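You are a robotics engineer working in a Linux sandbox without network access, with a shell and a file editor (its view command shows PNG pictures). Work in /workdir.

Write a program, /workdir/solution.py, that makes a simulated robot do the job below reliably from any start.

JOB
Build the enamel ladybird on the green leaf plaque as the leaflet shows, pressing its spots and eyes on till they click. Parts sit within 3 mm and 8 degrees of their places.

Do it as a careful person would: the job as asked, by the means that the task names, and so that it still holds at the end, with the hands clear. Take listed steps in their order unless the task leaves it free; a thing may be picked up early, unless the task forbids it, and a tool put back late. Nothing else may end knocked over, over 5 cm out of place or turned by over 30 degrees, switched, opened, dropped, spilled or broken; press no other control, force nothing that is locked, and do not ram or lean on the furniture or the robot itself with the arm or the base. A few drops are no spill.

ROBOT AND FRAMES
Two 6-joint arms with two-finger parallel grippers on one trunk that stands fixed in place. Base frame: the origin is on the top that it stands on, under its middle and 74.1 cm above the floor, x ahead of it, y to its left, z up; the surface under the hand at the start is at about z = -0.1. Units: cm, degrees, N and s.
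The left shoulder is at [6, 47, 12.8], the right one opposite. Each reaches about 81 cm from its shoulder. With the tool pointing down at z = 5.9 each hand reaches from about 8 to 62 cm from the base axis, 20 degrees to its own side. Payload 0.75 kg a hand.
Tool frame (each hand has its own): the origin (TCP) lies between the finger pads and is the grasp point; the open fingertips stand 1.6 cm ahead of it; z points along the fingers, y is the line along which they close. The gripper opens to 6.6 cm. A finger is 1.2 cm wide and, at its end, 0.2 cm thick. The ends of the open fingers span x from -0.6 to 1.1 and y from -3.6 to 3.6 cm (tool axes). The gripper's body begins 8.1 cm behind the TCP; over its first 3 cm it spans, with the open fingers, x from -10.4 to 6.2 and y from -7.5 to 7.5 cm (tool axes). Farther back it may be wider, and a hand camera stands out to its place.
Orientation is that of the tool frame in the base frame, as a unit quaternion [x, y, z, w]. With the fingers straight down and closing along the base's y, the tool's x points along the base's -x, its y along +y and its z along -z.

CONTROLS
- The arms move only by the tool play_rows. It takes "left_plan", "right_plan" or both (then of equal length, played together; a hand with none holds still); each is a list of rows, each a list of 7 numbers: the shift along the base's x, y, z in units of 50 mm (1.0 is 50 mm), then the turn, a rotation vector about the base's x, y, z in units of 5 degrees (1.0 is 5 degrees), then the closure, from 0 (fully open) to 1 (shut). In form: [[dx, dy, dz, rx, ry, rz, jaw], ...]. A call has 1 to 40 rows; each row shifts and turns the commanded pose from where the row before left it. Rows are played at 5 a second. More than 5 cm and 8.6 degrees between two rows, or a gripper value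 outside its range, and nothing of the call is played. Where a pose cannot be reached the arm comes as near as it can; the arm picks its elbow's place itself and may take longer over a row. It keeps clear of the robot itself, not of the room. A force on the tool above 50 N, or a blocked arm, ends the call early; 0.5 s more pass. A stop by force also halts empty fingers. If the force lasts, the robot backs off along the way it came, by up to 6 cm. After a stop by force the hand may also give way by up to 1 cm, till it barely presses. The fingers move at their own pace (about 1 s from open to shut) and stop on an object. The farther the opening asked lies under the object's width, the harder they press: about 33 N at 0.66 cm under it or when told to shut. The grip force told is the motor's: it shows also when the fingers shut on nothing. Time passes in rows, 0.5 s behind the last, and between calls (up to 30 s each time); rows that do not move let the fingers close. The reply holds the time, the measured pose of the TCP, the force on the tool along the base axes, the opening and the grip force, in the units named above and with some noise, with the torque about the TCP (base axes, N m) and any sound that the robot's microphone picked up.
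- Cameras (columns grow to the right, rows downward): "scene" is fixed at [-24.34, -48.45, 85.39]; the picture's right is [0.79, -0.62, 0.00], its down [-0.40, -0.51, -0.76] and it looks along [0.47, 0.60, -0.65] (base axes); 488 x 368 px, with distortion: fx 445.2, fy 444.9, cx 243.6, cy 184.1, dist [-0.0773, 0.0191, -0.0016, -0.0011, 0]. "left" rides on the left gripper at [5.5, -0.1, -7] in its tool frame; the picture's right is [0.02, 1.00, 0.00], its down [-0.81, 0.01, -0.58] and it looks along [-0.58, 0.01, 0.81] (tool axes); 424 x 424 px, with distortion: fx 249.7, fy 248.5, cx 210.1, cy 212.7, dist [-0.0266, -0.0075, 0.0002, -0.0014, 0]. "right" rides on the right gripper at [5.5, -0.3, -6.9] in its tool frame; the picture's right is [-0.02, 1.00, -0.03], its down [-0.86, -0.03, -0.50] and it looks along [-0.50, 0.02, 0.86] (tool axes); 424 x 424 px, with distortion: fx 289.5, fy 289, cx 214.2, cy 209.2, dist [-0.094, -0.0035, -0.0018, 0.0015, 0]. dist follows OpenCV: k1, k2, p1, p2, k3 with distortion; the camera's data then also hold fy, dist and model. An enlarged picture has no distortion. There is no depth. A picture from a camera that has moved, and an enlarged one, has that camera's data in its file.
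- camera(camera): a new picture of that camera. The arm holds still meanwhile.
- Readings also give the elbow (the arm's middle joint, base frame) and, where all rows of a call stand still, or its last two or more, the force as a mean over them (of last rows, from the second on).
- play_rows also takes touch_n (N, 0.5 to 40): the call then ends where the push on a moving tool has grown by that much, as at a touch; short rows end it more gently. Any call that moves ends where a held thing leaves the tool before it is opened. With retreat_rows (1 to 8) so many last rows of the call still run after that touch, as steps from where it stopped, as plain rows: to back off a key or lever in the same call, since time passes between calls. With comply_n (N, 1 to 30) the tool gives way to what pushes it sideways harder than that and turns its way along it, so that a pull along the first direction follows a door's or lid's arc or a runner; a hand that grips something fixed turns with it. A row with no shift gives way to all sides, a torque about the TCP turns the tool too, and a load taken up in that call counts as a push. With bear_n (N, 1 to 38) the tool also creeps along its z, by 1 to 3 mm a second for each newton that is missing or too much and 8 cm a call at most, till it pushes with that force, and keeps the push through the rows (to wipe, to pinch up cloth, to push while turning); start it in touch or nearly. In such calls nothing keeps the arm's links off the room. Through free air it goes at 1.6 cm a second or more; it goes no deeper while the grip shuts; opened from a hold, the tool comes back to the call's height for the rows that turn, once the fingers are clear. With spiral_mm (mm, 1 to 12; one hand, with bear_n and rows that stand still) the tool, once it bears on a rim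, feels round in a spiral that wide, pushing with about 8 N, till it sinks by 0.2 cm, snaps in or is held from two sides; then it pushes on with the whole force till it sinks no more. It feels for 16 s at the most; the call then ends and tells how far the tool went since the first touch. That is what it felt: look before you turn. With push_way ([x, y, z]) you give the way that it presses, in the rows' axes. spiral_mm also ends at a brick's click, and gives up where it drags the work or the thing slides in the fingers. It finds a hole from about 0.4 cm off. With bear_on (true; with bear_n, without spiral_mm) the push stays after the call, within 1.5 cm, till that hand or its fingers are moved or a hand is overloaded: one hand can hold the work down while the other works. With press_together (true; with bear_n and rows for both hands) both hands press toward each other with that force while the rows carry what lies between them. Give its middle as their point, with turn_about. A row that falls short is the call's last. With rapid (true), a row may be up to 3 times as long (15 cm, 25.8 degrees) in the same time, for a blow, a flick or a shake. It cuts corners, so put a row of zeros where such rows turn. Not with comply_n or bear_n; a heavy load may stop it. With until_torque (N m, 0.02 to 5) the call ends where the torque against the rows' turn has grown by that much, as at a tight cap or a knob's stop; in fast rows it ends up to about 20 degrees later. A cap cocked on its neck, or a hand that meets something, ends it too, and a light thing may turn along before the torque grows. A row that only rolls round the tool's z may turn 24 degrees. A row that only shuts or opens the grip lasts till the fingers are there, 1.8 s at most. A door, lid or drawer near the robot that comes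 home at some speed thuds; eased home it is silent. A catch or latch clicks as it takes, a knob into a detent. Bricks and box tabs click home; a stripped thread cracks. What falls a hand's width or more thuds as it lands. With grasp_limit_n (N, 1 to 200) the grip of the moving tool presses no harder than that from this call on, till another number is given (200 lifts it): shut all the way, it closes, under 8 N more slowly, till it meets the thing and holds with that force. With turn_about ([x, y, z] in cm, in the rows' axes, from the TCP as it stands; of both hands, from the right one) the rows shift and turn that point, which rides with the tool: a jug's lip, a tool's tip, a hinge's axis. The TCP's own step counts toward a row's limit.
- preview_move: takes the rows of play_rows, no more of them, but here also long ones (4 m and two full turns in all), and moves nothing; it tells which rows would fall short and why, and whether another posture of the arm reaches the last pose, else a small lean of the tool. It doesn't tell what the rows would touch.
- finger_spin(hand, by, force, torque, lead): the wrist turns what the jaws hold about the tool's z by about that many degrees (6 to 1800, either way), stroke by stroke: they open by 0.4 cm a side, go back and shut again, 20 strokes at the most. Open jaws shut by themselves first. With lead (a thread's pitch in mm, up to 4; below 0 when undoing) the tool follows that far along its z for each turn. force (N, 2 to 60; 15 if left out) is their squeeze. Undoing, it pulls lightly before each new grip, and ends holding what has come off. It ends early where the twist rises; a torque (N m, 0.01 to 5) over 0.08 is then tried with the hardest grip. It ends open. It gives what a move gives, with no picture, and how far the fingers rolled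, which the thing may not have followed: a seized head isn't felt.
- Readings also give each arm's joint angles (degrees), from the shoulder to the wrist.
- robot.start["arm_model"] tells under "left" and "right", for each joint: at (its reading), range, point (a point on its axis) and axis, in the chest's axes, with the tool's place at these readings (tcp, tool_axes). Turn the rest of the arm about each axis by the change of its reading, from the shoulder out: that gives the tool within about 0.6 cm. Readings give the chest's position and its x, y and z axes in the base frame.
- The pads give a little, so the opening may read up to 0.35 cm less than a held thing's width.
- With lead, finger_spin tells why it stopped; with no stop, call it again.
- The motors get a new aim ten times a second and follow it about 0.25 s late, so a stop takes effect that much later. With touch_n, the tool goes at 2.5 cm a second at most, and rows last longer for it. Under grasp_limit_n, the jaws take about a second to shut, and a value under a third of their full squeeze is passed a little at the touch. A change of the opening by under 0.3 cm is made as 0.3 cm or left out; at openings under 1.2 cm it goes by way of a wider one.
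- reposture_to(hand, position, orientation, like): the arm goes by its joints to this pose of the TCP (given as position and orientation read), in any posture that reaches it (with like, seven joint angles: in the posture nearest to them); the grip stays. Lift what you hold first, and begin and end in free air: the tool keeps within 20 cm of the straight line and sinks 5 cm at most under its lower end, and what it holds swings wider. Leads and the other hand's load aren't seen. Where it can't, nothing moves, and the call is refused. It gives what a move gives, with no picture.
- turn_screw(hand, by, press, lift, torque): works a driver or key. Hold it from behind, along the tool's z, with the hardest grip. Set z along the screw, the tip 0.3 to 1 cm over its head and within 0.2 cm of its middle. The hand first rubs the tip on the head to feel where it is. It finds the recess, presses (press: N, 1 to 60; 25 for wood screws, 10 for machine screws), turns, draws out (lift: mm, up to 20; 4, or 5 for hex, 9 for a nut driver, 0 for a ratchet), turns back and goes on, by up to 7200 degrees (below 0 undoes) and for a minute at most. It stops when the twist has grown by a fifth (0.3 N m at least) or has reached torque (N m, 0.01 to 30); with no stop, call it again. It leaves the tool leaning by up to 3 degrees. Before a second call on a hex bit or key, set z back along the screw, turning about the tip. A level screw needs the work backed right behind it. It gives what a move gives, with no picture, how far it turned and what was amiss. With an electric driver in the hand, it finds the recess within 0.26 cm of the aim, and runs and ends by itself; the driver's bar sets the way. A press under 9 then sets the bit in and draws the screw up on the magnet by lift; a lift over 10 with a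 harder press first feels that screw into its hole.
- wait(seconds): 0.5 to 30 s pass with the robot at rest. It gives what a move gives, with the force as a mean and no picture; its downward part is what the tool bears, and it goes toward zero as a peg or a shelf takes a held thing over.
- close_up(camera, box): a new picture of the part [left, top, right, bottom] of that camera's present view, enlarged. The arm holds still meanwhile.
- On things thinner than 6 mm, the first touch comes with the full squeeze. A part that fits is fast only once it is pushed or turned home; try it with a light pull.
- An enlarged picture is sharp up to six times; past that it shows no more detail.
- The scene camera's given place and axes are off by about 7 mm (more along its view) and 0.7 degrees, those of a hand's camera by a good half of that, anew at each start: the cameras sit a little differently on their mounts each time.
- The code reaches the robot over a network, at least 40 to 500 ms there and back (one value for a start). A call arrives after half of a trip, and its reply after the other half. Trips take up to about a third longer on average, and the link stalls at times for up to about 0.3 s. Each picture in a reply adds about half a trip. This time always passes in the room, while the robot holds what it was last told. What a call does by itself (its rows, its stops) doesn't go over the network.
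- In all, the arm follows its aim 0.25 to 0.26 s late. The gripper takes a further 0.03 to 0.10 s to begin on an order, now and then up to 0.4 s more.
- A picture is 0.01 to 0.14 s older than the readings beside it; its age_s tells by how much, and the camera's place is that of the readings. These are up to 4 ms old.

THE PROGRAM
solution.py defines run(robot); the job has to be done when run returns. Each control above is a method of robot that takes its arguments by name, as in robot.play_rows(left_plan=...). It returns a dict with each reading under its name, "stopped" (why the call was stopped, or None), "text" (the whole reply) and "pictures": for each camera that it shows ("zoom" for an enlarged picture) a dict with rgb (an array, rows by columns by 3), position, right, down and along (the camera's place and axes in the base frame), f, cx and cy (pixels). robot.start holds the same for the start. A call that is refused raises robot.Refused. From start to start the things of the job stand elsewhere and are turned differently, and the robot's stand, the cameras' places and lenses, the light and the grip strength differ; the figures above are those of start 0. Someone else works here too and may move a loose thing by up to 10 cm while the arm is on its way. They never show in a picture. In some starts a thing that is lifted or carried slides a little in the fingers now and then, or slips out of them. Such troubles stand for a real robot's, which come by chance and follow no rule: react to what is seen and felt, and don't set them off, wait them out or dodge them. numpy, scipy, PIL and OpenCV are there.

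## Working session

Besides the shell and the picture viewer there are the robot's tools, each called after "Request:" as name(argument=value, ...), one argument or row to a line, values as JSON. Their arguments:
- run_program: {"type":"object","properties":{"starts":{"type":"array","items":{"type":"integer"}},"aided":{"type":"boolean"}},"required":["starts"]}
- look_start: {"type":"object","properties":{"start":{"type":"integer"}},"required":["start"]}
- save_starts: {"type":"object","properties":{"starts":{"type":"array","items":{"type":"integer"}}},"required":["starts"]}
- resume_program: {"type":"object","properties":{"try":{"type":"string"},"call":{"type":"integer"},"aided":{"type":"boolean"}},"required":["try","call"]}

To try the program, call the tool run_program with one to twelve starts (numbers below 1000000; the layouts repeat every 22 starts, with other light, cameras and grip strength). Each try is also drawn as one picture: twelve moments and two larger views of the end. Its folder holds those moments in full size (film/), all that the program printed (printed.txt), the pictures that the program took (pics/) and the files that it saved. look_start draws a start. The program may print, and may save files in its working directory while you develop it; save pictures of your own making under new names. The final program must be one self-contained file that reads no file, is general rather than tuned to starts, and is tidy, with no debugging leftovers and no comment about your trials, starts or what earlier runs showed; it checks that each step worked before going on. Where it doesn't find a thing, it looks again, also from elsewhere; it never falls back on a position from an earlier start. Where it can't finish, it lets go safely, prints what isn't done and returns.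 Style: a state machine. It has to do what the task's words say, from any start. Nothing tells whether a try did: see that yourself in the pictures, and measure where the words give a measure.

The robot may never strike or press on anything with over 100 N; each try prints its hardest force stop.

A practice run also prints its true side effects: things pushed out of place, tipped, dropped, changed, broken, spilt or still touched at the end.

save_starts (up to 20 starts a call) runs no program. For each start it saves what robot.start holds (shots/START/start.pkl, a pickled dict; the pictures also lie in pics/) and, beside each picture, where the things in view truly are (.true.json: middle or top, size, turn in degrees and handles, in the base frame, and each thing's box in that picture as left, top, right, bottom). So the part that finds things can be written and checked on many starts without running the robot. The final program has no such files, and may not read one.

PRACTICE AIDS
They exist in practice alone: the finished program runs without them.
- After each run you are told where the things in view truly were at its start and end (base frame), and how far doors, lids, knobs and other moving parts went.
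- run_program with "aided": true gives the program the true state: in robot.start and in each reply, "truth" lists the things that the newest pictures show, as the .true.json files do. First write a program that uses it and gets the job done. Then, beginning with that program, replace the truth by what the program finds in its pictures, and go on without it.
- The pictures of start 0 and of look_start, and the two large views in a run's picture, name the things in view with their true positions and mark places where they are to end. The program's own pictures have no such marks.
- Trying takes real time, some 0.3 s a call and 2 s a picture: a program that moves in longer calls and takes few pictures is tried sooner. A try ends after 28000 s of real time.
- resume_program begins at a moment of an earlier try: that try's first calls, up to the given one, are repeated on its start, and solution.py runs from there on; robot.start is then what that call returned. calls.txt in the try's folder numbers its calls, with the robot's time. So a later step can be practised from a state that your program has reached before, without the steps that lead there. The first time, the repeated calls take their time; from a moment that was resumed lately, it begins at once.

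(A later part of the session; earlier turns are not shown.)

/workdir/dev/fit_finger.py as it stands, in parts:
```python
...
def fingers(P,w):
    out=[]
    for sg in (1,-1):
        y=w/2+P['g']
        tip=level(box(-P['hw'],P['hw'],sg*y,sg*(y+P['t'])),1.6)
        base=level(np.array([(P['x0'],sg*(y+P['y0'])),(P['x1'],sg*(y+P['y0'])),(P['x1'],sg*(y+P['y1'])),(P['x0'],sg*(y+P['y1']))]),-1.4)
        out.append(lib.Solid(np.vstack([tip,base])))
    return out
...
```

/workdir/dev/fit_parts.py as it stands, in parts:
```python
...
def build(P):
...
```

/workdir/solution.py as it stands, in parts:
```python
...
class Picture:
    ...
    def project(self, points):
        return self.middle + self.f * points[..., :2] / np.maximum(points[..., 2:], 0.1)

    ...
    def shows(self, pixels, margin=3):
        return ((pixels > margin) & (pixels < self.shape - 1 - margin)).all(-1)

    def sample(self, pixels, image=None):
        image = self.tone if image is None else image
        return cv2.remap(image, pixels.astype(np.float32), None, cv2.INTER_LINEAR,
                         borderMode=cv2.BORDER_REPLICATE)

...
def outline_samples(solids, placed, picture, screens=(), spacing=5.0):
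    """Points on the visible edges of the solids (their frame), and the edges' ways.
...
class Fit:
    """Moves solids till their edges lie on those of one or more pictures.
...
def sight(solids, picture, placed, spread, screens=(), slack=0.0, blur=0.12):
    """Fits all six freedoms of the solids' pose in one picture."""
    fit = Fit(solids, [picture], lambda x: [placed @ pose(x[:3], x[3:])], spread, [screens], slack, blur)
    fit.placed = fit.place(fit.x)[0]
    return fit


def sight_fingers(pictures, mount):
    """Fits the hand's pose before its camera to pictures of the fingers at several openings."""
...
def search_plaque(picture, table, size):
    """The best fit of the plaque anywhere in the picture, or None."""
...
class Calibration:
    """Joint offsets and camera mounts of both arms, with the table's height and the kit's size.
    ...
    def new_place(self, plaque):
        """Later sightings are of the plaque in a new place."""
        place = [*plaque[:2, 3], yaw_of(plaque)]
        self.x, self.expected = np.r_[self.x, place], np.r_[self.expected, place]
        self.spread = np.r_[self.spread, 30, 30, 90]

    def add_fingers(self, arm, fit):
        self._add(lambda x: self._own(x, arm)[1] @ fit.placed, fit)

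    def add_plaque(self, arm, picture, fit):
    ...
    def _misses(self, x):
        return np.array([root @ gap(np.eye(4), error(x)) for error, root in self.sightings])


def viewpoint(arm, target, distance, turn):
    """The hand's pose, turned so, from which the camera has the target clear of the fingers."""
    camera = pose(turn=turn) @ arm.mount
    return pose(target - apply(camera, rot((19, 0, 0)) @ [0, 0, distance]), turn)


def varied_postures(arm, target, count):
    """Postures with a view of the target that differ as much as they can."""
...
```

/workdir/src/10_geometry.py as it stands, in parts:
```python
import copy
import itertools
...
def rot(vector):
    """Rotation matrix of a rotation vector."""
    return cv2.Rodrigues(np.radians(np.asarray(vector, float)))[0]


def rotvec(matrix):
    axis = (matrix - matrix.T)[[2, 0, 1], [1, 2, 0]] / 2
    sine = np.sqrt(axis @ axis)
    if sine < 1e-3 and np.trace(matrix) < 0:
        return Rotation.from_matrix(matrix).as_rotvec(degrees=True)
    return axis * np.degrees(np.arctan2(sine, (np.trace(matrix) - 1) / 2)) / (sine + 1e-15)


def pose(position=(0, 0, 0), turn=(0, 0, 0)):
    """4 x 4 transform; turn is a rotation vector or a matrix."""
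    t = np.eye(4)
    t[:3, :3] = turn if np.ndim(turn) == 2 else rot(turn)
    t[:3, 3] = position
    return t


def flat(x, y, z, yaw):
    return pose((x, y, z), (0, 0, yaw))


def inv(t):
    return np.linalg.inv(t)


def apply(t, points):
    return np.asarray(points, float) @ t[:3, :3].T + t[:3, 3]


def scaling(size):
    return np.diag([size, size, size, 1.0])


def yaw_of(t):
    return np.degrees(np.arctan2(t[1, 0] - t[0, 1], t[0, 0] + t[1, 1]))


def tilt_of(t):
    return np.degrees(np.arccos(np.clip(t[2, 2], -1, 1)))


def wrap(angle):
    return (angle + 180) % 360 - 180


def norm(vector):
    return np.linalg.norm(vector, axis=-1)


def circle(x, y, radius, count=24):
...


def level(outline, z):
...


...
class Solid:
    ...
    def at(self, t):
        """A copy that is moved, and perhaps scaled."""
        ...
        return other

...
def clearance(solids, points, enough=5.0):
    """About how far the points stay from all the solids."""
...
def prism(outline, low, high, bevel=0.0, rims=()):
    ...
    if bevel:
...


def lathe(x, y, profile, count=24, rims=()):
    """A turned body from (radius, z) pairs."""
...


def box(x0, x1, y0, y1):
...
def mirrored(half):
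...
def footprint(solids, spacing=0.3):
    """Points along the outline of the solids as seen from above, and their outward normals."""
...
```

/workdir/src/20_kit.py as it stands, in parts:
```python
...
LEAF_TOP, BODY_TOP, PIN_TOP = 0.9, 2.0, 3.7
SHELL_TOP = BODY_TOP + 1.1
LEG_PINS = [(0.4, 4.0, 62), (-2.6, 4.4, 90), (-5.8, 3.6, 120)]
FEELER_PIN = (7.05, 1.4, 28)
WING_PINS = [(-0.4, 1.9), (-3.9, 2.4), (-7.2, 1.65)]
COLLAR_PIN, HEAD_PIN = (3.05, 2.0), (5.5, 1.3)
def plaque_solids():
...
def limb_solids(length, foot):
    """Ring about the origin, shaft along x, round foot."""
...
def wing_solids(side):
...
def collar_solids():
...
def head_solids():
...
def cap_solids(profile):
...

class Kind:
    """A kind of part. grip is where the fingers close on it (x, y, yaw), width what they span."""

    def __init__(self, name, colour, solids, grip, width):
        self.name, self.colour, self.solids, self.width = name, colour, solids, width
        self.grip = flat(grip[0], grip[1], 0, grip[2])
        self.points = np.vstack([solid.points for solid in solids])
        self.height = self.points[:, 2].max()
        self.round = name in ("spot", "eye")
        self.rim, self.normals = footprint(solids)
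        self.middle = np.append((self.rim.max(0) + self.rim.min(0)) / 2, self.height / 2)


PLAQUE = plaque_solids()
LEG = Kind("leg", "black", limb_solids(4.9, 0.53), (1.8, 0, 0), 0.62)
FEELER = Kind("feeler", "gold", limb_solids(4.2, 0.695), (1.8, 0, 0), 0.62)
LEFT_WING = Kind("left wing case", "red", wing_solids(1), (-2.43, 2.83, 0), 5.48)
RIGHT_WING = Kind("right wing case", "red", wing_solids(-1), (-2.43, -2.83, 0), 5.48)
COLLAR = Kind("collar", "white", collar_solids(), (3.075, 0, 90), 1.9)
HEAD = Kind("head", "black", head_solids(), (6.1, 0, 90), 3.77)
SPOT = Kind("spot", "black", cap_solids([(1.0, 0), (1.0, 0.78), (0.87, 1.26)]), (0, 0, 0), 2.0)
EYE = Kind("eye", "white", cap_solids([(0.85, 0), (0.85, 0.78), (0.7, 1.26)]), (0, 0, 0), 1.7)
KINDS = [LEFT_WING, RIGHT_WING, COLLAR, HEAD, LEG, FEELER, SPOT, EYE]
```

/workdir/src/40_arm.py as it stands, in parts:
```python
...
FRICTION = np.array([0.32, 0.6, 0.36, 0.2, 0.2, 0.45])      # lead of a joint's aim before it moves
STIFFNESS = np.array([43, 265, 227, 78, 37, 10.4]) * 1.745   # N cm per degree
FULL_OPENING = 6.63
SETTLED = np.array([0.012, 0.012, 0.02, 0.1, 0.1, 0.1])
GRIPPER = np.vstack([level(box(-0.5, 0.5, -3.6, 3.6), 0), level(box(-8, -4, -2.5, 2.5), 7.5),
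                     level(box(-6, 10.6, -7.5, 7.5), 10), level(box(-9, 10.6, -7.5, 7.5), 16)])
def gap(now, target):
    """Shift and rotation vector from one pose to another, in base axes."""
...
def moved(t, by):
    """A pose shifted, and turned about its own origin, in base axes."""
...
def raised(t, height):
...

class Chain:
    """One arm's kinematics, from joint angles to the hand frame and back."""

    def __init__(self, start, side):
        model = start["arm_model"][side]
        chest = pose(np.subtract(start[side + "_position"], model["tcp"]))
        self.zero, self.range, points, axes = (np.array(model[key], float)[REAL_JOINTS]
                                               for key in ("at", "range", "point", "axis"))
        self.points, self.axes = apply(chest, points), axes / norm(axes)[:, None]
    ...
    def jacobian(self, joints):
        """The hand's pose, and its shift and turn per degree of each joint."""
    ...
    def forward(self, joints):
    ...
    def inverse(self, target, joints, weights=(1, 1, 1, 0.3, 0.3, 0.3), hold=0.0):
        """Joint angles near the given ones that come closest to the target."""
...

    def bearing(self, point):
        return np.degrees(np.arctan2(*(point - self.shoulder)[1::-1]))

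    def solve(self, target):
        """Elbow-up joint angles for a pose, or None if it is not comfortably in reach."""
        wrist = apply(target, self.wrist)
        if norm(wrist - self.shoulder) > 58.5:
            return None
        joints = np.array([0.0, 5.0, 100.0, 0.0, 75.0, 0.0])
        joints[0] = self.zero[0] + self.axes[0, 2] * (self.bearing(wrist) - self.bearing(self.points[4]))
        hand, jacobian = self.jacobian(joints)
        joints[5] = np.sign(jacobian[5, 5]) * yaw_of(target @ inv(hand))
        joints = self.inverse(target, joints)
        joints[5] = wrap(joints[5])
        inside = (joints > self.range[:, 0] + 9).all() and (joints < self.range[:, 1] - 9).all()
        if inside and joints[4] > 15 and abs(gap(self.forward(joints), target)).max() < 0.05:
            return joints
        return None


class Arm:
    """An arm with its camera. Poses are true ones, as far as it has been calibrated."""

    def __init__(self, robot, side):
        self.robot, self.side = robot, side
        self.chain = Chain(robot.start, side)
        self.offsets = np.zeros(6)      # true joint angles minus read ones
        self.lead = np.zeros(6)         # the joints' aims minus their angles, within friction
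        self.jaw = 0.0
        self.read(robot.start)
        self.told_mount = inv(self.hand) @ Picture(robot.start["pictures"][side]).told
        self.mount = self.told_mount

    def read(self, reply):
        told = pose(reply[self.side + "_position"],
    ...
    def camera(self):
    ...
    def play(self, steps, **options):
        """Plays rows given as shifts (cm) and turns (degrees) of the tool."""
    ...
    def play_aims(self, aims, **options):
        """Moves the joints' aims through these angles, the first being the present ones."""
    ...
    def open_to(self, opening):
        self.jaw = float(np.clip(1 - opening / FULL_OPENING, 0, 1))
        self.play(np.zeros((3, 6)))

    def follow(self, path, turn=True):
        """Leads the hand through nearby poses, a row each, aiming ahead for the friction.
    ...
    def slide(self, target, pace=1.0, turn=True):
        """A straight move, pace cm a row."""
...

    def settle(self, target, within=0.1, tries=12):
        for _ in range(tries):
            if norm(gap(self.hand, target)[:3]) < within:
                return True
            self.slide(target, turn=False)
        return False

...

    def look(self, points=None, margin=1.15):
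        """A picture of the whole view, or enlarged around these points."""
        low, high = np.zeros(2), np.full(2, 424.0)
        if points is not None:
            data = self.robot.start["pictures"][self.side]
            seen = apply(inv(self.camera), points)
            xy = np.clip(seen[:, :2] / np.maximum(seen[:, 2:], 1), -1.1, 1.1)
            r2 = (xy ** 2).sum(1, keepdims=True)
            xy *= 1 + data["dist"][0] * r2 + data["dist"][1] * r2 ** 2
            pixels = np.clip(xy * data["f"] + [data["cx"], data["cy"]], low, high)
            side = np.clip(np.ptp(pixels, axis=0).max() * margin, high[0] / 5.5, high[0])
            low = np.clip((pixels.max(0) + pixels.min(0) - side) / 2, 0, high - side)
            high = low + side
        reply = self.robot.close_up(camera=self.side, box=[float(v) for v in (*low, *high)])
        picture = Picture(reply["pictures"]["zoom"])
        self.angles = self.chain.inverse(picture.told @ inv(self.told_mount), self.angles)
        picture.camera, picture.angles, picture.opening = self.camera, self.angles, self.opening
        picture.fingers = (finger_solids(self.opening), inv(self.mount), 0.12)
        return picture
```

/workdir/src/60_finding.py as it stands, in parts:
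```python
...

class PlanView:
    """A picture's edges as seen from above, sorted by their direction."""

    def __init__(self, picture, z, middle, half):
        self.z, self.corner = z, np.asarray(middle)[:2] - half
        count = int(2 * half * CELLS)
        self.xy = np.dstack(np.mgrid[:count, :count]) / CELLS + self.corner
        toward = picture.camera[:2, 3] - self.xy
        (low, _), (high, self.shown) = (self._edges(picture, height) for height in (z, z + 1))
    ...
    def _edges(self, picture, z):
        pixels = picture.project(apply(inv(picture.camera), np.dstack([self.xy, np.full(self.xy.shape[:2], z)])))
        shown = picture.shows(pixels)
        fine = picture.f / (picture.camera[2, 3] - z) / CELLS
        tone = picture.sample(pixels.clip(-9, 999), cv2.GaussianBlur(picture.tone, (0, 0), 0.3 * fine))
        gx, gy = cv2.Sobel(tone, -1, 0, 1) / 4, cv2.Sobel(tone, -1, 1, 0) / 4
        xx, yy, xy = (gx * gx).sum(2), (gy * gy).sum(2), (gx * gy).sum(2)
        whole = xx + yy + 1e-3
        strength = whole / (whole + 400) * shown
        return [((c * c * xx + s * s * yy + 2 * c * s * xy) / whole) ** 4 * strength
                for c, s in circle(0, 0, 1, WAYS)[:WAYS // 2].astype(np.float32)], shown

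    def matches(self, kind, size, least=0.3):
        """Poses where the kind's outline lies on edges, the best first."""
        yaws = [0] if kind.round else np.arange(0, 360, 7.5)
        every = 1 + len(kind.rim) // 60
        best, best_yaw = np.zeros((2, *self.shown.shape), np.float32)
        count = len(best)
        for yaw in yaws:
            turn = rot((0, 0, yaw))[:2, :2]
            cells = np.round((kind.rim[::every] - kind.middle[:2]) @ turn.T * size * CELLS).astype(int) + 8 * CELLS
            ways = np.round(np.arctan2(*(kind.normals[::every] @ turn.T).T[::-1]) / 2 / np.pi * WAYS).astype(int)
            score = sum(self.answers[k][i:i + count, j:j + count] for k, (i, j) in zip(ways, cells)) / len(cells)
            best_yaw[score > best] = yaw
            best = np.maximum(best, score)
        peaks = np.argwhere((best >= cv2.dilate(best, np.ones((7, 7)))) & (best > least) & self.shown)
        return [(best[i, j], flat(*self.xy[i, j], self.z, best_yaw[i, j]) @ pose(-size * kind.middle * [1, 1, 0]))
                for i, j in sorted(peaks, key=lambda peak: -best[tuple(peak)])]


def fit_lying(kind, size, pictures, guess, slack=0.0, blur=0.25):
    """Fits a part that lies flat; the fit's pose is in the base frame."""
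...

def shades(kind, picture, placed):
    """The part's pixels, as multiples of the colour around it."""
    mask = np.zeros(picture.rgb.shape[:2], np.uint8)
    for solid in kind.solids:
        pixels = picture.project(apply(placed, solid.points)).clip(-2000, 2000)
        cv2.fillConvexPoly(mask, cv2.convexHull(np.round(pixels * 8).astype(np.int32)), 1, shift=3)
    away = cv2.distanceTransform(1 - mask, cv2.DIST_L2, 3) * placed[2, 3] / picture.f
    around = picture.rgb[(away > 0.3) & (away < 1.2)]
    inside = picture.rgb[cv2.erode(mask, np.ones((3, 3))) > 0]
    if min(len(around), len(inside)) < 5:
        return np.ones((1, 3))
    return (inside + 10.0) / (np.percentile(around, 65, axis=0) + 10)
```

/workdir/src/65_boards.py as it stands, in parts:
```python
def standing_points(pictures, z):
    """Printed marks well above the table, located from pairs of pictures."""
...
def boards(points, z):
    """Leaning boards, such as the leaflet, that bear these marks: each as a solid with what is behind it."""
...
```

```bash
cd /workdir && python3 - <<'E'
s=open('/workdir/src/20_kit.py').read()
a=s.index('class Kind:')
s=s[:a]+'''class Kind:
    """A kind of part. grip is where the pads close on it (x, y, z, yaw), width what they span."""

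    def __init__(self, name, colour, solids, grip, width, holes=((0, 0),)):
        self.name, self.colour, self.solids, self.width = name, colour, solids, width
        self.grip, self.holes = flat(*grip), level(holes, 0)
        self.points = np.vstack([solid.points for solid in solids])
        self.height = self.points[:, 2].max()
        self.round = name in ("spot", "eye")
        self.rim, self.normals = footprint(solids)
        self.middle = np.append((self.rim.max(0) + self.rim.min(0)) / 2, self.height / 2)


class Seat:
    """A part's place on the plaque, and how far its pins stand above that."""

    def __init__(self, kind, place, pin_top):
        self.kind, self.pose, self.pin = kind, flat(*place), pin_top - place[2]
        self.solids = [solid.at(self.pose) for solid in kind.solids]


PLAQUE = plaque_solids()
LEG = Kind("leg", "black", limb_solids(4.9, 0.53), (1.7, 0, 0.33, 0), 0.62)
FEELER = Kind("feeler", "gold", limb_solids(4.2, 0.695), (1.7, 0, 0.33, 0), 0.62)
LEFT_WING = Kind("left wing case", "red", wing_solids(1), (-2.43, 2.83, 0.42, 0), 5.48, mirrored(WING_PINS)[:3])
RIGHT_WING = Kind("right wing case", "red", wing_solids(-1), (-2.43, -2.83, 0.42, 0), 5.48, mirrored(WING_PINS)[3:])
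COLLAR = Kind("collar", "white", collar_solids(), (3.075, 0, 0.55, 90), 1.9, mirrored([COLLAR_PIN]))
HEAD = Kind("head", "black", head_solids(), (6.1, 0, 0.4, 90), 3.77, mirrored([HEAD_PIN]))
SPOT = Kind("spot", "black", cap_solids([(1.0, 0), (1.0, 0.78), (0.87, 1.26)]), (0, 0, 0.3, 0), 2.0)
EYE = Kind("eye", "white", cap_solids([(0.85, 0), (0.85, 0.78), (0.7, 1.26)]), (0, 0, 0.3, 0), 1.7)
KINDS = [LEFT_WING, RIGHT_WING, COLLAR, HEAD, LEG, FEELER, SPOT, EYE]

# The leaflet's steps, in their order.
STEPS = [
    [Seat(LEG, (x, side * y, LEAF_TOP, side * way), 1.88) for side in (1, -1) for x, y, way in LEG_PINS],
    [Seat(FEELER, (x, side * y, LEAF_TOP, side * way), 1.88) for side in (1, -1) for x, y, way in [FEELER_PIN]],
    [Seat(kind, (0, 0, BODY_TOP, 0), PIN_TOP) for kind in (LEFT_WING, RIGHT_WING)],
    [Seat(COLLAR, (0, 0, BODY_TOP, 0), 3.0), Seat(HEAD, (0, 0, BODY_TOP, 0), PIN_TOP)],
    [Seat(SPOT, (x, y, SHELL_TOP, 0), PIN_TOP) for x, y in mirrored(WING_PINS)],
    [Seat(EYE, (x, y, SHELL_TOP, 0), PIN_TOP) for x, y in mirrored([HEAD_PIN])],
]
'''
open('/workdir/src/20_kit.py','w').write(s)

s=open('/workdir/src/40_arm.py').read()
a=s.index('GRIPPER = '); b=s.index('def gap')
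s=s[:a]+'''GRIPPER = np.array([(x, y, z) for x in np.linspace(-6, 10.6, 6) for y in np.linspace(-7.5, 7.5, 5) for z in (10, 14)]
                   + [(x, y, z) for x, z in ((-4, 7.5), (-8, 8.5), (-9, 13)) for y in (-2.5, 2.5)])


'''+s[b:]
s=s.replace('''class Chain:''','''def finger_points(opening):
    """Points on the fingers' corners, for keeping them off things."""
    return np.array([(x, side * (opening / 2 + y), z) for z in (0, 0.35, 0.7, 1.4, 2.2, 3, 5)
                     for x in (-0.467 - 0.282 * z, 0, 0.467 + 0.153 * z)
                     for y in (0.06, 0.23 + 0.247 * z) for side in (1, -1)])


class Chain:''')
a=s.index('    def bearing'); b=s.index('    def solve')
s=s[:a]+'''    def bearing(self, point):
        return np.degrees(np.arctan2(*(point - self.shoulder)[1::-1]))

    def stretch(self, hand):
        return norm(apply(hand, self.wrist) - self.shoulder)

    def _polar(self, joints):
        """The hand's bearing, reach, height, yaw (with whole turns) and lean."""
        hand = self.forward(joints)
        turned = yaw_of(self.hand) + (joints - self.zero)[[0, 5]] @ np.sign(self.axes[[0, 5], 2])
        lean = rotvec(rot((0, 0, -yaw_of(hand))) @ hand[:3, :3])
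        return np.r_[self.bearing(hand[:3, 3]), norm(hand[:2, 3] - self.shoulder[:2]), hand[2, 3],
                     turned + wrap(yaw_of(hand) - turned), lean]

    def route(self, begin, end, drawn_in=0.0):
        """Joint angles along a way round the shoulder that keeps a held part level.

        With drawn_in the hand first comes that share of the way to an easy reach.
        """
        stops = [self._polar(begin), self._polar(end)]
        if drawn_in:
            stops[1:1] = [stop + drawn_in * (28 - stop[1]) * np.eye(7)[1] for stop in stops]
        route = [begin]
        for a, b in zip(stops, stops[1:]):
            count = int(max(abs(b - a) / [2.5, 2, 2, 5, 3, 3, 3])) + 1
            for bearing, reach, z, yaw, *lean in np.linspace(a, b, count + 1)[1:]:
                place = rot((0, 0, bearing)) @ [reach, 0, z] + self.shoulder * [1, 1, 0]
                hand = flat(*place, yaw) @ pose(turn=lean)
                excess = max(self.stretch(hand) - FULL_STRETCH - 0.5, 0)
                hand[:3, 3] -= rot((0, 0, bearing)) @ [1.1 * excess, 0, 0]
                route.append(self.inverse(hand, route[-1]))
        return route

'''+s[b:]
s=s.replace('''        if norm(wrist - self.shoulder) > 58.5:''','''        if self.stretch(target) > FULL_STRETCH:''').replace("FULL_OPENING = 6.63","FULL_OPENING, FULL_STRETCH = 6.63, 58.5")
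a=s.index('    def settle('); b=s.index('    def look(')
s=s[:a]+'''    def lift(self, height):
        """Straight up, slowly at first."""
        hand = self.hand
        self.slide(raised(hand, min(height, 0.8)), 0.12, turn=False)
        return self.slide(raised(hand, height), 0.8, turn=False)

    def lower(self, point, goal, gate, within=0.06):
        """Brings a point of the hand frame straight down on the goal, and tells how far above it ended.

        It passes the height gate only when it is centred, and gives up where something bears it.
        """
        waited = stalled = 0
        for _ in range(60):
            miss = goal - apply(self.hand, point)
            height = -miss[2]
            if height < 0.05 or stalled > 7:
                break
            step = min(np.clip(0.4 * (height - gate), 0.08, 0.4), height)
            if gate - 0.05 < height < gate + 0.2 and norm(miss[:2]) > within and waited < 6:
                step, waited = 0, waited + 1
            self.follow([moved(self.hand, np.r_[miss[:2], -step, 0, 0, 0])], turn=False)
            sunk = height + goal[2] - apply(self.hand, point)[2]
            stalled = 0 if sunk > 0.03 else stalled + (step > 0)
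        return apply(self.hand, point)[2] - goal[2]

    def push(self, before, after):
        """Changes the force with which the hand bears down (N), by what each joint has to give."""
        give = -np.degrees(self.chain.jacobian(self.joints)[1][2]) / STIFFNESS
        forces = np.r_[np.linspace(before, after, int(abs(after - before) / 2) + 2), after, after]
        return self.play_aims([self.angles + give * force for force in forces])

    def swing(self, route):
        """Plays a route of joint angles through free air."""
        leads = [self.lead]
        for step in np.diff(route, axis=0):
            leads.append(np.clip(leads[-1] + step, -FRICTION, FRICTION))
        aims = [joints - self.offsets + lead for joints, lead in zip(route, leads)]
        self.lead = leads[-1]
        return self.play_aims(aims + aims[-1:])

'''+s[b:]
open('/workdir/src/40_arm.py','w').write(s)

s=open('/workdir/src/60_finding.py').read()
s=s.replace('''class PlanView:''','''def silhouette(solids, picture, placed):
    mask = np.zeros(picture.rgb.shape[:2], np.uint8)
    for solid in solids:
        pixels = picture.project(apply(placed, solid.points)).clip(-9000, 9000)
        cv2.fillConvexPoly(mask, cv2.convexHull(np.round(pixels * 8).astype(np.int32)), 1, shift=3)
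    return mask


class PlanView:''')
s=s.replace('''        shown = picture.shows(pixels)
''','''        fingers = cv2.dilate(silhouette(picture.fingers[0], picture, picture.fingers[1]), np.ones((17, 17)))
        shown = picture.shows(pixels) & (picture.sample(pixels.clip(-9, 999), fingers) == 0)
''').replace("least=0.3","least=0.55")
a=s.index('def shades')
s=s[:a]+'''def has_colour(kind, picture, placed, cast):
    """Whether the picture has the kind's colour there; cast is the table's colour to that camera."""
    mask = silhouette(kind.solids, picture, placed)
    free = silhouette(picture.fingers[0], picture, picture.fingers[1]) == 0
    away = cv2.distanceTransform(1 - mask, cv2.DIST_L2, 3) * placed[2, 3] / picture.f
    around = picture.rgb[free & (away > 0.3) & (away < 1.2)] + 10.0
    inside = picture.rgb[free & (cv2.erode(mask, np.ones((3, 3))) > 0)] + 10.0
    if min(len(around), len(inside)) < 5:
        return False
    dark, light = np.percentile(inside.max(1), (15, 80)) / np.percentile(around.max(1), 70)
    red, green, blue = np.log(inside / cast).T
    redness, yellowness = np.median(red - green), np.median((red + green) / 2 - blue)
    grey = abs(redness) < 0.15 and yellowness < 0.12
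    return {"red": redness > 0.3, "gold": yellowness > 0.12 and -0.05 < redness < 0.4,
            "black": grey and dark < 0.75, "white": grey and light > 0.9}[kind.colour]


class Part:
    """A loose part, and how well it matched."""

    def __init__(self, kind, where, size, score):
        self.kind, self.pose, self.size, self.score = kind, where, size, score

    @property
    def placed(self):
        return self.pose @ scaling(self.size)

    @property
    def middle(self):
        return apply(self.placed, self.kind.middle)

    @property
    def solids(self):
        return [solid.at(self.placed) for solid in self.kind.solids]

    def overlaps(self, solids):
        core = level(self.kind.rim - 0.25 * self.kind.normals, 0.5)
        return clearance(solids, apply(self.placed, np.vstack([core, self.kind.middle]))) < 0


def find_parts(picture, kinds, size, z, middle, cast):
    """The parts of these kinds that lie flat on the level z, around a point."""
    view, parts = PlanView(picture, z, middle, 18), []
    for kind in kinds:
        for score, guess in view.matches(kind, size)[:24]:
            if has_colour(kind, picture, inv(picture.camera) @ guess @ scaling(size), cast):
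                middle = pose(kind.middle * size)
                fit = max((fit_lying(kind, size, [picture], guess @ middle @ flat(0, 0, 0, half) @ inv(middle))
                           for half in ((0, 180) if kind in (LEG, FEELER) else (0,))), key=lambda fit: fit.support)
                if score + fit.support > 1.45:
                    parts.append(Part(kind, fit.pose, size, score + fit.support))
    return parts


def distinct(parts, solids):
    """The best matches that lie neither in each other nor in these solids."""
    kept, solids = [], list(solids)
    for part in sorted(parts, key=lambda part: 0.2 * part.kind.round - part.score):
        if not part.overlaps(solids) and not any(other.overlaps(part.solids) for other in kept):
            kept.append(part)
            solids += part.solids
    return kept
'''
open('/workdir/src/60_finding.py','w').write(s)
E
cat > src/70_bench.py <<'E'


# ---------------------------------------------------------------- the bench and the ways to move on it

CARRY = 7.5         # height of the fingertips over the table between places
ROOMY = 1.4         # how much wider than a part the fingers open to take it
LET_GO = 0.7        # and to let it go


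class Bench:
    """What is known of the table and the things on it."""

    def __init__(self, robot):
        self.left, self.right = self.arms = [Arm(robot, "left"), Arm(robot, "right")]
        self.table, self.size, self.plaque = 0.0, 1.0, None
        self.loose, self.seated, self.casts = [], [], {}
        self.clutter = np.empty((0, 2))
        self.fixed = [lathe(0, 0, [(5.8, -2), (5.8, 7)], 12), lathe(0, 0, [(3.5, 0), (3.5, 90)], 12)]
        for arm in self.arms:
            x, y, _ = arm.chain.shoulder
            self.fixed += [prism(box(x - 20, x + 9.9, y - 10.4, y + 10.4), -2, 1.0),
                           lathe(x, y, [(8, 0), (8, 7), (5.5, 9), (5.5, 17)], 12)]

    @property
    def placed(self):
        """Takes the plaque's own frame into the base frame."""
        return self.plaque @ scaling(self.size)

    @property
    def built(self):
        return PLAQUE + [solid for seat in self.seated for solid in seat.solids]

    def sized(self, t):
        """A pose from the kit's drawings, at this kit's size."""
        return pose(t[:3, 3] * self.size, t[:3, :3])

    def things(self, but=None):
        """All solids on the table, in the base frame."""
        return ([solid.at(self.placed) for solid in self.built] + self.fixed
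                + [solid for part in self.loose if part is not but for solid in part.solids])

    def room(self, hand):
        return clearance(self.fixed, apply(hand, np.vstack([GRIPPER, (0, 3.6, 0), (0, -3.6, 0)])))

    def travel(self, arm, target):
        """Takes the hand through free air, drawing it in where something stands in the way."""
        for other in self.arms:
            if other is not arm and abs(other.hand[1, 3] - other.chain.shoulder[1]) > 8 \
                    and abs(target[1, 3] - arm.chain.shoulder[1]) > 8:
                self.park(other)
        if arm.hand[2, 3] < self.table + CARRY - 1.5:
            arm.lift(self.table + CARRY - arm.hand[2, 3])
        goal, options = arm.chain.solve(target), []
        needed = min(3, self.room(arm.hand), self.room(target)) - 0.3
        for drawn_in in (0, 0.35, 0.7, 1):
            route = arm.chain.route(arm.joints, goal, drawn_in)
            options.append((min(self.room(arm.chain.forward(joints)) for joints in route), drawn_in, route))
            if options[-1][0] > needed:
                break
        return arm.swing(max(options)[2])

    def park(self, arm):
        self.travel(arm, flat(28, 0.95 * arm.chain.shoulder[1], 22, 0))

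    def hover(self, hand):
        return raised(hand, self.table + CARRY - hand[2, 3])

    def view(self, point, distance, radius, aside=(0, 0)):
        """A picture of what lies round a point, from about above it or that far aside; None if no camera gets there."""
        options = []
        for arm in self.arms:
            for yaw, lean in itertools.product(range(-180, 180, 30), (15, 0, -15)):
                hand = viewpoint(arm, point, distance, rot((0, 0, yaw)) @ rot((0, lean, 0)))
                joints = arm.chain.solve(hand)
                if joints is not None and abs(joints[3]) < 60 and self.room(hand) > 3.5:
                    off = norm((hand @ arm.mount)[:2, 3] - point[:2] - aside) / distance
                    options.append((max(off, 0.2) + abs(joints - arm.joints).max() / 900
                                    + abs(arm.chain.stretch(hand) - 42) / 100, len(options), arm, hand))
        if not options:
            return None
        *_, arm, hand = min(options)
        self.travel(arm, hand)
        if arm.jaw:
            arm.open_to(FULL_OPENING)
        return arm.look(level(circle(*point[:2], radius), point[2]), 1.0)

    def scan(self, point, kinds, aside=(0, 0)):
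        """Looks at a patch of the table and notes the parts and other things on it."""
        picture = self.view(np.append(point[:2], self.table), 36, 13.5, aside)
        if picture is None:
            return
        cast = self.casts[picture.side]
        found = find_parts(picture, kinds, self.size, self.table, point, cast)
        self.loose = distinct(self.loose + found, [solid.at(self.placed) for solid in self.built] + self.fixed)

    def strain(self, arm, hand, opening, things, least=0.1):
        """How awkward it is to grip or let go in this pose; infinite where it cannot be done."""
        joints = arm.chain.solve(hand)
        if joints is None or arm.chain.solve(self.hover(hand)) is None:
            return np.inf
        body = min(clearance(self.fixed, apply(t, GRIPPER)) for t in (hand, self.hover(hand)))
        tips = clearance(things, apply(hand, finger_points(opening)), 1.0)
        if body < 0.8 or tips < least:
            return np.inf
        return (0.4 * max(arm.chain.stretch(hand) - 52, 0) + 0.06 * tilt_of(hand) + 0.05 * max(35 - joints[4], 0)
                + 0.2 * max(abs(joints[5]) - 158, 0) + max(3 - body, 0) + 6 * max(least + 0.4 - tips, 0))

    def grips(self, kind):
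        """The hand's poses on a part, each with how much it is disliked."""
        for turn in range(0, 360, 30 if kind.round else 180):
            for lean in (0, 12, -12, 24, -24):
                grip = self.sized(kind.grip) @ flat(0, 0, 0.25 + 0.004 * abs(lean), turn) @ pose(turn=(0, lean, 0))
                yield grip @ pose((0, 0, -0.25)), 1.0 * (kind in (LEG, FEELER) and turn > 0)

    def takings(self, arm, part):
        """The ways for an arm to take a loose part: (strain, grip), the easiest first."""
        things, opening = self.things(part), min(part.kind.width * self.size + ROOMY, FULL_OPENING)
        ways = [(dislike + self.strain(arm, part.pose @ grip, opening, things), grip)
                for grip, dislike in self.grips(part.kind)]
        return sorted((way for way in ways if way[0] < np.inf), key=lambda way: way[0])

    def fitting(self, seat, grip):
        """The easiest way to bring a part so gripped to its seat: (strain, its pose on the plaque)."""
        kind = seat.kind
        things = [solid.at(self.placed) for other in self.seated if other.kind.round for solid in other.solids]
        ways = []
        for turn in range(0, 360, 30 if kind.round else 360):
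            where = self.sized(seat.pose) @ flat(0, 0, 0, turn)
            hand = self.plaque @ where @ grip
            ways.append((self.strain(self.left, hand, kind.width * self.size + LET_GO, things)
                         + abs(wrap(yaw_of(hand) + 30)) / 400, where))
        return min(ways, key=lambda way: way[0])

    def free_place(self, arm, part, grip, yaw):
        """A free place, easy for both this arm and the left one, to lay a part on at about that yaw."""
        kind, things = part.kind, self.things(part)
        low = [solid for solid in things if solid.points[:, 2].min() < self.table + 0.5]
        spots = [(x, y) for x in np.arange(12, 46, 2.0) for y in np.arange(-8, 50, 2.0)]
        spots.sort(key=lambda xy: max(abs(norm(xy - each.chain.shoulder[:2]) - 36) for each in (arm, self.left)))
        best = (np.inf, None)
        for (x, y), turn in itertools.product(spots, (0, 30, -30, 60, -60, 90, -90)):
            where = flat(x, y, self.table, yaw + turn) @ pose(-self.size * kind.middle * [1, 1, 0])
            if max(each.chain.stretch(where @ grip) for each in (arm, self.left)) > FULL_STRETCH + 9:
                continue
            rim = apply(where @ scaling(self.size), level(kind.rim[::3], 0.6))
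            if clearance(low, rim) < 2.2 or (norm(self.clutter[:, None] - rim[:, :2]) < 2.2).any():
                continue
            upright = min(self.strain(self.left, where @ self.sized(kind.grip) @ flat(0, 0, 0, half), FULL_OPENING, [])
                          for half in (0, 180))
            strain = upright + self.strain(arm, where @ grip, kind.width * self.size + LET_GO, things) / 2
            best = min(best, (strain, where), key=lambda way: way[0])
            if strain < 0.3 + 0.03 * tilt_of(grip):
                break
        return best
E
cat > src/80_job.py <<'E'


# ---------------------------------------------------------------- the job

class Job:
    """The state machine: each state is a method that returns the next one."""

    def __init__(self, robot):
        self.robot, self.bench = robot, Bench(robot)
        self.calibration = Calibration(self.bench.arms)
        self.todo = [seat for step in STEPS for seat in step]
        self.tries = collections.Counter()
        self.arm = self.part = self.grip = self.held = self.aside = None

    def run(self):
        state = self.prepare
        while state:
            state = state()

    @property
    def seat(self):
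        return self.todo[0]

    def tried(self, what, most):
        """Counts a try at the present seat, and tells whether there have been too many."""
        self.tries[what, self.seat] += 1
        return self.tries[what, self.seat] > most

    # ---- getting ready

    def prepare(self):
        """Clears the view, and finds each hand's fingers in its own camera."""
        for arm in self.bench.arms:
            self.bench.park(arm)
            pictures = []
            for opening in (3.5, 1.5, FULL_OPENING):
                arm.open_to(opening)
                reach = opening / 2 + 1.3
                pictures.append(arm.look(apply(arm.hand, level(box(-1.5, 1.5, -reach, reach), 1))))
            fit = sight_fingers(pictures, arm.mount)
            if fit.support > 0.45:
                self.calibration.add_fingers(arm, fit)
        return self.find_plaque

    def find_plaque(self):
        bench, arm = self.bench, self.bench.left
        for x, y, yaw in ((28, 17, 0), (24, 30, -30), (30, 45, 0), (18, 8, -30), (34, 22, -60)):
            bench.travel(arm, flat(x, y, 28, yaw))
            picture = arm.look()
            fit = search_plaque(picture, bench.table, bench.size)
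            if fit:
                self.calibration.new_place(picture.camera @ fit.placed)
                self.calibration.add_plaque(arm, picture, fit)
                return self.calibrate
        return self.finish

    def calibrate(self):
        """Looks at the plaque from many postures, to learn where the hands truly are."""
        bench, calibration = self.bench, self.calibration
        for arm, count in ((bench.left, 10), (bench.right, 7)):
            for k, joints in enumerate(varied_postures(arm, calibration.plaque[:3, 3], count)):
                bench.travel(arm, arm.chain.forward(joints))
                placed = calibration.plaque @ scaling(calibration.size)
                picture = arm.look(apply(placed, PLAQUE[0].points), 1.3 if k < 2 else 1.0)
                fit = sight(PLAQUE, picture, inv(picture.camera) @ placed, (3, 3, 3, 4, 4, 4), [picture.fingers],
                            5 if k < 3 else 2, 0.6)
                fit = sight(PLAQUE, picture, fit.placed, (3, 3, 3, 6, 6, 6), [picture.fingers], 0, 0.2)
                if fit.support > 0.6:
                    calibration.add_plaque(arm, picture, fit)
        bench.table, bench.size, bench.plaque = calibration.table, calibration.size, calibration.plaque
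        return self.survey

    def survey(self):
        """Finds the leaflets, to keep clear of them, and then the parts."""
        bench, pictures = self.bench, []
        for arm, ys in ((bench.right, (-8, -18, -30, -42)), (bench.left, (42, 30, 20, 10))):
            for y in ys:
                bench.travel(arm, flat(34 - abs(y - arm.chain.shoulder[1]) / 4, y, 25, 0))
                pictures.append(arm.look())
            bench.casts[arm.side] = np.median([p.rgb[:160:4, ::4] + 10.0 for p in pictures[-4:]], (0, 1, 2))
        bench.fixed += boards(standing_points(pictures, bench.table), bench.table)
        for y, x in itertools.product((52, 34, 16, -2, -20), (16, 35, 54)):
            bench.scan(np.array([x, y]), KINDS)
        return self.choose

    # ---- fetching a part

    def choose(self):
        """Settles which part goes on next, and whether it has to be laid somewhere easier first."""
        if not self.todo or self.tried("choose", 12):
            return self.finish
        bench, seat = self.bench, self.seat
        wanted = sum(other.kind is seat.kind for other in self.todo)
        parts = sorted((part for part in bench.loose if part.kind is seat.kind), key=lambda part: -part.score)[:wanted]
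        if not parts:
            return self.search
        fittings = {}
        for grip, dislike in bench.grips(seat.kind):
            if self._posture(grip) not in fittings:
                fittings[self._posture(grip)] = bench.fitting(seat, grip)[0], dislike, grip
        easiest = min(strain + dislike for strain, dislike, _ in fittings.values())
        ways = [(strain + fittings[self._posture(grip)][0], part, grip)
                for part in parts for strain, grip in bench.takings(bench.left, part)]
        strain, self.part, self.grip = min(ways, key=lambda way: way[0], default=(np.inf, None, None))
        self.arm, self.aside = bench.left, None
        if strain > 1.5 * easiest + (1.2 if not self.tries["relay", seat] else 9):
            ways = [(way[0] + 0.5 * (arm is bench.right), arm, part, way[1])
                    for arm in bench.arms for part in parts for way in bench.takings(arm, part)]
            for _, arm, part, grip in sorted(ways, key=lambda way: way[0])[:8]:
                yaw = -yaw_of(grip) if seat.kind.round else yaw_of(part.pose)
                aside = bench.free_place(arm, part, grip, yaw)[1]
                if aside is not None:
                    self.arm, self.part, self.grip, self.aside = arm, part, grip, aside
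                    return self.pick
        return self.pick if strain < np.inf else self.search

    def _posture(self, grip):
        """What matters of a grip when the part is fitted."""
        return round(grip[2, 0], 2), 0 if self.seat.kind.round else round(yaw_of(grip)) % 360

    def search(self):
        """Looks the table over again, from other places, for the kind of part that is due."""
        if self.tried("search", 3):
            return self.finish
        shift = 6 * self.tries["search", self.seat] - 12
        for y, x in itertools.product((52, 34, 16, -2, -20), (16, 35, 54)):
            self.bench.scan(np.array([x, y]) + shift, [self.seat.kind], (-8, shift))
            if any(part.kind is self.seat.kind for part in self.bench.loose):
                break
        return self.choose

    def _sight_loose(self, slack):
        """Looks at the part from where the hand is; tells how far off it lay, or None if it is gone."""
        part, arm = self.part, self.arm
        picture = arm.look(apply(part.placed, part.kind.points), 1.2 + (0.8 + 2 * slack) / np.ptp(part.kind.rim))
        fit = fit_lying(part.kind, part.size, [picture], part.pose, slack, 0.15)
        if fit.support < 0.5:
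            return None
        before, part.pose = part.middle, fit.pose
        return norm(part.middle - before)

    def pick(self):
        bench, arm, part = self.bench, self.arm, self.part
        width = part.kind.width * bench.size
        bench.travel(arm, bench.hover(part.pose @ self.grip))
        arm.open_to(width + ROOMY)
        if self._sight_loose(1.0) is None:
            return self.relocate
        for height in (2.8, 2.0):
            arm.slide(raised(part.pose @ self.grip, height), 0.7 if height > 2 else 0.2)
        if self._sight_loose(0.4) is None:
            return self.relocate
        arm.lower(np.zeros(3), (part.pose @ self.grip)[:3, 3], 1.0, 0.12)
        off = self._sight_loose(0.3)
        miss = gap(part.pose @ self.grip, arm.hand)[:3]
        if off is None or miss[2] > 0.2:
            return self.relocate
        arm.open_to(0)
        miss[2] = gap(part.pose @ self.grip, arm.hand)[2]
        self.held = self.gripped = pose(-arm.hand[:3, :3].T @ miss * [1, 0, 1]) @ inv(self.grip)
        if not -0.5 < arm.opening - width < 0.2:
            arm.open_to(width + ROOMY)
            return self.relocate
        bench.loose.remove(part)
        arm.lift(bench.table + CARRY - arm.hand[2, 3])
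        if not self._sight_held():
            return self.lost
        return self.fit if self.aside is None else self.lay_aside

    def _sight_held(self, picture=None):
        """Finds how the part sits in the fingers; tells whether it is still there."""
        arm, part = self.arm, self.part
        if arm.opening < part.kind.width * part.size - 0.5:
            return False
        part.pose = arm.hand @ self.held
        picture = picture or arm.look(apply(part.placed, part.kind.points), 1.3)
        pads = self.bench.sized(part.kind.grip) if not part.kind.round else flat(0, 0, 0.5, yaw_of(self.grip))

        def held(x):
            return self.gripped @ pads @ pose(x[:3], x[3:]) @ inv(pads)

        fit = Fit(part.kind.solids, [picture], lambda x: [inv(arm.mount) @ held(x) @ scaling(part.size)],
                  (0.3, 0.1, 0.05, 1, 1, 0.01 if part.kind.round else 2), [[picture.fingers]], 0.3, 0.12)
        self.held = held(fit.x)
        return fit.support > 0.35

    def relocate(self):
        """The part is not where it was: looks round that place."""
        bench = self.bench
        if self.part in bench.loose:
            bench.loose.remove(self.part)
        self.arm.lift(max(bench.table + CARRY - self.arm.hand[2, 3], 0))
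        bench.scan(self.part.middle, KINDS)
        return self.choose

    def lost(self):
        """The part has left the fingers."""
        return self.relocate

    def lay_aside(self):
        bench, arm, part = self.bench, self.arm, self.part
        bench.travel(arm, bench.hover(self.aside @ self.grip))
        if not self._sight_held():
            return self.lost
        for height in (2.0, 1.0):
            arm.slide(raised(self.aside @ inv(self.held), height), 0.7 if height > 1 else 0.2)
        under = part.kind.middle * [1, 1, 0] * bench.size
        arm.lower(apply(self.held, under), apply(self.aside, under), -1)
        part.pose = arm.hand @ self.held
        part.pose = flat(*part.pose[:2, 3], bench.table, yaw_of(part.pose))
        arm.open_to(part.kind.width * bench.size + ROOMY)
        arm.lift(CARRY)
        part.score = 2.0
        bench.loose.append(part)
        self.tries["relay", self.seat] += 1
        return self.choose

    # ---- building

    def _sight_plaque(self, holding=True):
        """Finds the plaque anew around the seat, as the left hand's camera now has it."""
        bench, arm, seat = self.bench, self.bench.left, self.seat
        around = apply(bench.placed @ seat.pose, np.vstack([hole + level(circle(0, 0, 3.5, 8), 0) for hole in seat.kind.holes]))
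        picture = arm.look(around)
        screens = [picture.fingers]
        if holding:
            screens.append((seat.kind.solids, inv(arm.mount) @ self.held @ scaling(bench.size), 0.08))
        pivot = pose(apply(seat.pose, seat.kind.holes.mean(0)) * bench.size)

        def where(x):
            return bench.plaque @ pivot @ flat(*x) @ inv(pivot)

        fit = Fit(bench.built, [picture], lambda x: [inv(picture.camera) @ where(x) @ scaling(bench.size)],
                  (0.3, 0.3, 0.04, 0.5), [screens], 0.5, 0.12)
        if fit.support > 0.4:
            bench.plaque = where(fit.x)
        return fit.support > 0.4

    def fit(self):
        """Brings the part's holes over their pins and lowers it on them."""
        bench, arm, seat, kind = self.bench, self.arm, self.seat, self.seat.kind
        where = bench.fitting(seat, self.grip)[1]
        pin, holes = seat.pin * bench.size, kind.holes.mean(0) * bench.size
        bench.travel(arm, bench.hover(bench.plaque @ where @ self.grip))
        if not self._sight_plaque():
            return self.finish
        for height in (1.3, 0.8, 0.7, 0.6):
            target = raised(bench.plaque @ where @ inv(self.held), pin + height)
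            if height > 0.75 or abs(gap(arm.hand, target)[3:]).max() > 0.6:
                arm.slide(target, 0.5 if height > 1 else 0.15)
        if not self._sight_held():
            return self.lost
        if not self._sight_plaque():
            return self.finish
        things = [solid.at(bench.placed) for solid in bench.built]
        tips = apply(bench.plaque @ where @ inv(self.held), finger_points(kind.width * bench.size))
        short = next(h for h in np.arange(0, 3, 0.03) if clearance(things, tips + [0, 0, h]) > 0.03)
        goal = apply(bench.plaque @ where, holes) + [0, 0, short]
        self.height = short + arm.lower(apply(self.held, holes), goal, pin - short)
        if self.height > pin - 0.25 and not kind.round:
            arm.lift(2.0)
            return self.finish if self.tried("fit", 4) else self.fit
        return self.press if kind.round else self.release

    def press(self):
        arm, force = self.arm, 0
        for force in range(6, 43, 6):
            arm.push(force - 6, force)
            if "click" in arm.reply["text"]:
                break
        arm.push(force, 0)
        return self.release

    def release(self):
        bench, arm = self.bench, self.arm
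        arm.open_to(self.seat.kind.width * bench.size + LET_GO)
        arm.lift(bench.table + CARRY - arm.hand[2, 3])
        return self.check

    def check(self):
        bench, arm, seat = self.bench, self.bench.left, self.seat
        arm.open_to(FULL_OPENING)
        bench.seated.append(seat)
        self._sight_plaque(False)
        picture = arm.look(apply(bench.placed @ seat.pose, seat.kind.points), 1.4)
        placed = inv(picture.camera) @ bench.placed
        fit = sight(seat.kind.solids, picture, placed @ seat.pose, (0.2, 0.2, 0.3, 2, 2, 2),
                    [picture.fingers, (bench.built[:-len(seat.solids)], placed, -0.02)], 0, 0.2)
        self.todo.remove(seat)
        return self.choose

    def finish(self):
        for arm in self.bench.arms:
            self.bench.park(arm)
        if self.todo:
            print("Not done:", ", ".join(seat.kind.name for seat in self.todo))


def run(robot):
    Job(robot).run()
E
sed -i 's/^import copy/import collections\nimport copy/' src/10_geometry.py
python3 - <<'E'
s=open('/workdir/src/40_arm.py').read()
s=s.replace("picture.camera, picture.angles, picture.opening = self.camera, self.angles, self.opening","picture.side, picture.camera = self.side, self.camera\n        picture.angles, picture.opening = self.angles, self.opening")
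s=s.replace('''        self.play(np.zeros((3, 6)))
''','''        for _ in range(4):
            before = self.opening
            self.play(np.zeros((2, 6)))
            if abs(self.opening - before) < 0.1 or abs(self.opening - opening) < 0.1:
                break
''')
open('/workdir/src/40_arm.py','w').write(s)
E
cat > dev/trace.py <<'E'


# ======== development tracing
import pickle,time,sys,os
np.set_printoptions(precision=2,suppress=True,linewidth=200)
LOG=[]; TR=open('trace.txt','w'); T0=time.time(); os.makedirs('ov',exist_ok=True)
def say(*a): print(*a,file=TR,flush=True)
class Spy:
    def __init__(s,r): s.r=r; s.start=r.start; s.Refused=r.Refused; s.last={}; s.n=0
    def __getattr__(s,n):
        def f(**k):
            s.last=getattr(s.r,n)(**k); s.n+=1
            if s.last.get('stopped'): say('  STOP',s.n,s.last['stopped']); print('STOP',s.n,s.last['stopped'])
            for l in s.last['text'].split('\n'):
                if any(w in l.lower() for w in('sound','click','thud','heard')): say('  SOUND',s.n,l)
            return s.last
        return f
_look=Arm.look
def look(arm,*a,**k):
    p=_look(arm,*a,**k); p.n=arm.robot.n+1; b=JOB.bench
    LOG.append(dict(tag=sys._getframe(1).f_code.co_name,state=STATE,n=p.n,cam=arm.side,f=p.f,cx=p.middle[0]+.5,cy=p.middle[1]+.5,position=p.told[:3,3],right=p.told[:3,0],down=p.told[:3,1],along=p.told[:3,2],
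        angles=p.angles,camera=p.camera,opening=arm.opening,mount=arm.mount,truth=arm.robot.last.get('truth'),plaque=b.plaque,size=b.size,table=b.table,
        seated=[ALL.index(s) for s in b.seated],seat=ALL.index(JOB.seat) if JOB.todo else None,held=JOB.held,grip=JOB.grip,cast=b.casts.get(arm.side),
        kind=JOB.part and JOB.part.kind.name,pose=JOB.part and JOB.part.pose))
    return p
Arm.look=look
ALL=[s for st in STEPS for s in st]; STATE=''
_init=Fit.__init__
def init(fit,*a,**k):
    _init(fit,*a,**k); fr=sys._getframe(1); names=[]
    while fr: names.append(fr.f_code.co_name); fr=fr.f_back
    if 'find_parts' in names or 'search_plaque' in names or 'find_fallen' in names or STATE in('prepare','calibrate'): return
    who=[n for n in names if n not in('sight','fit_lying','<genexpr>','<listcomp>')][0]; p=fit.pictures[0]; T=fit.place(fit.x)[0]
    say(f'  #{p.n} {who} sup {fit.support:.2f}/{fit.count} x',fit.x)
    im=(255*(p.rgb[:,:,::-1]/255.)**.75).astype(np.uint8).copy()
    for u in np.round(p.project(apply(T,outline_samples(fit.solids,T,p,fit.screens[0],5)[0]))).astype(int): im[u[1],u[0]]=(255,255,0)
    cv2.putText(im,f'{p.n} {who} {fit.support:.2f}',(4,14),0,0.5,(0,255,255),1); cv2.imwrite(f'ov/{p.n:04d}{who}.png',im)
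Fit.__init__=init
_lower=Arm.lower
def lower(arm,point,goal,gate,*a,**k):
    E=[]; f0=arm.follow
    def fol(*a,**k):
        E.append(apply(arm.hand,point)-goal); return f0(*a,**k)
    arm.follow=fol; H=arm.hand
    try: r=_lower(arm,point,goal,gate,*a,**k)
    finally: del arm.follow
    E.append(apply(arm.hand,point)-goal)
    say(f'  lower gate {gate:.2f}:',' '.join(f'{norm(e[:2])*100:.0f}@{e[2]*100:.0f}' for e in E),'turned',gap(H,arm.hand)[3:],f'stretch {arm.chain.stretch(arm.hand):.0f}')
    return r
Arm.lower=lower
_push=Arm.push
def push(arm,a,b):
    H=arm.hand; r=_push(arm,a,b); say('  push',b,gap(H,arm.hand),arm.force,arm.opening); return r
Arm.push=push
_open=Arm.open_to
def open_to(arm,w):
    H=arm.hand; _open(arm,w)
    if w==0 or STATE=='release': say(f'  jaws {w:.2f} ->',arm.opening,gap(H,arm.hand))
Arm.open_to=open_to
def traced(name):
    f=getattr(Job,name)
    def g(job):
        global STATE; STATE=name; b=job.bench
        say(f'[{job.robot.n}] {time.time()-T0:.0f}s {name}',(ALL.index(job.seat),job.seat.kind.name) if job.todo else '')
        if name in ODD: print(job.robot.n,name,job.todo and ALL.index(job.seat),end='; ')
        r=f(job)
        if name=='calibrate': say(job.calibration.x,(job.calibration._misses(job.calibration.x)**2).sum(1).round(0))
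        if name in('survey','relocate','search'): say('  ',len(b.fixed)-6,[f'{p.kind.name} {p.middle[0]:.0f},{p.middle[1]:.0f} {p.score:.2f}' for p in sorted(b.loose,key=lambda p:p.kind.name)])
        if name=='choose' and r==job.pick: say('  ',job.arm.side,job.part.middle,f'yaw {yaw_of(job.part.pose@job.grip):.0f} grip {yaw_of(job.grip):.0f} lean {-np.degrees(np.arcsin(job.grip[2,0])):.0f}',None if job.aside is None else job.aside[:2,3])
        return r
    g.__name__=name; setattr(Job,name,g)
USUAL='prepare find_plaque calibrate survey choose pick lay_aside fit press release check finish inspect'.split()
ODD=[n for n,f in vars(Job).items() if callable(f) and n[0]!='_' and n not in USUAL+['run','tried']]
for _n in USUAL+ODD: traced(_n)
def tweak(job): pass
def run(robot):
    global JOB
    robot=Spy(robot); JOB=Job(robot); tweak(JOB)
    try: JOB.run()
    finally:
        st=dict(robot.start); st['pictures']={k:{a:b for a,b in v.items() if a!='rgb'} for k,v in st['pictures'].items()}
        pickle.dump({'start':st,'log':LOG},open('log.pkl','wb')); print(f'{time.time()-T0:.0f}s real')
E
cat > dev/build.sh <<'E'
#!/bin/bash
# build.sh [tweak files...]: traced build
cd /workdir; cat src/*.py dev/trace.py "$@" > solution.py; python3 -m py_compile solution.py
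E
chmod +x dev/build.sh
cat > dev/tw.py <<'E'
def tweak(job): job.todo=[ALL[i] for i in (0,4,6,8,9,10,11,12,18)]
E
dev/build.sh dev/tw.py
```

```text
(no output)
```

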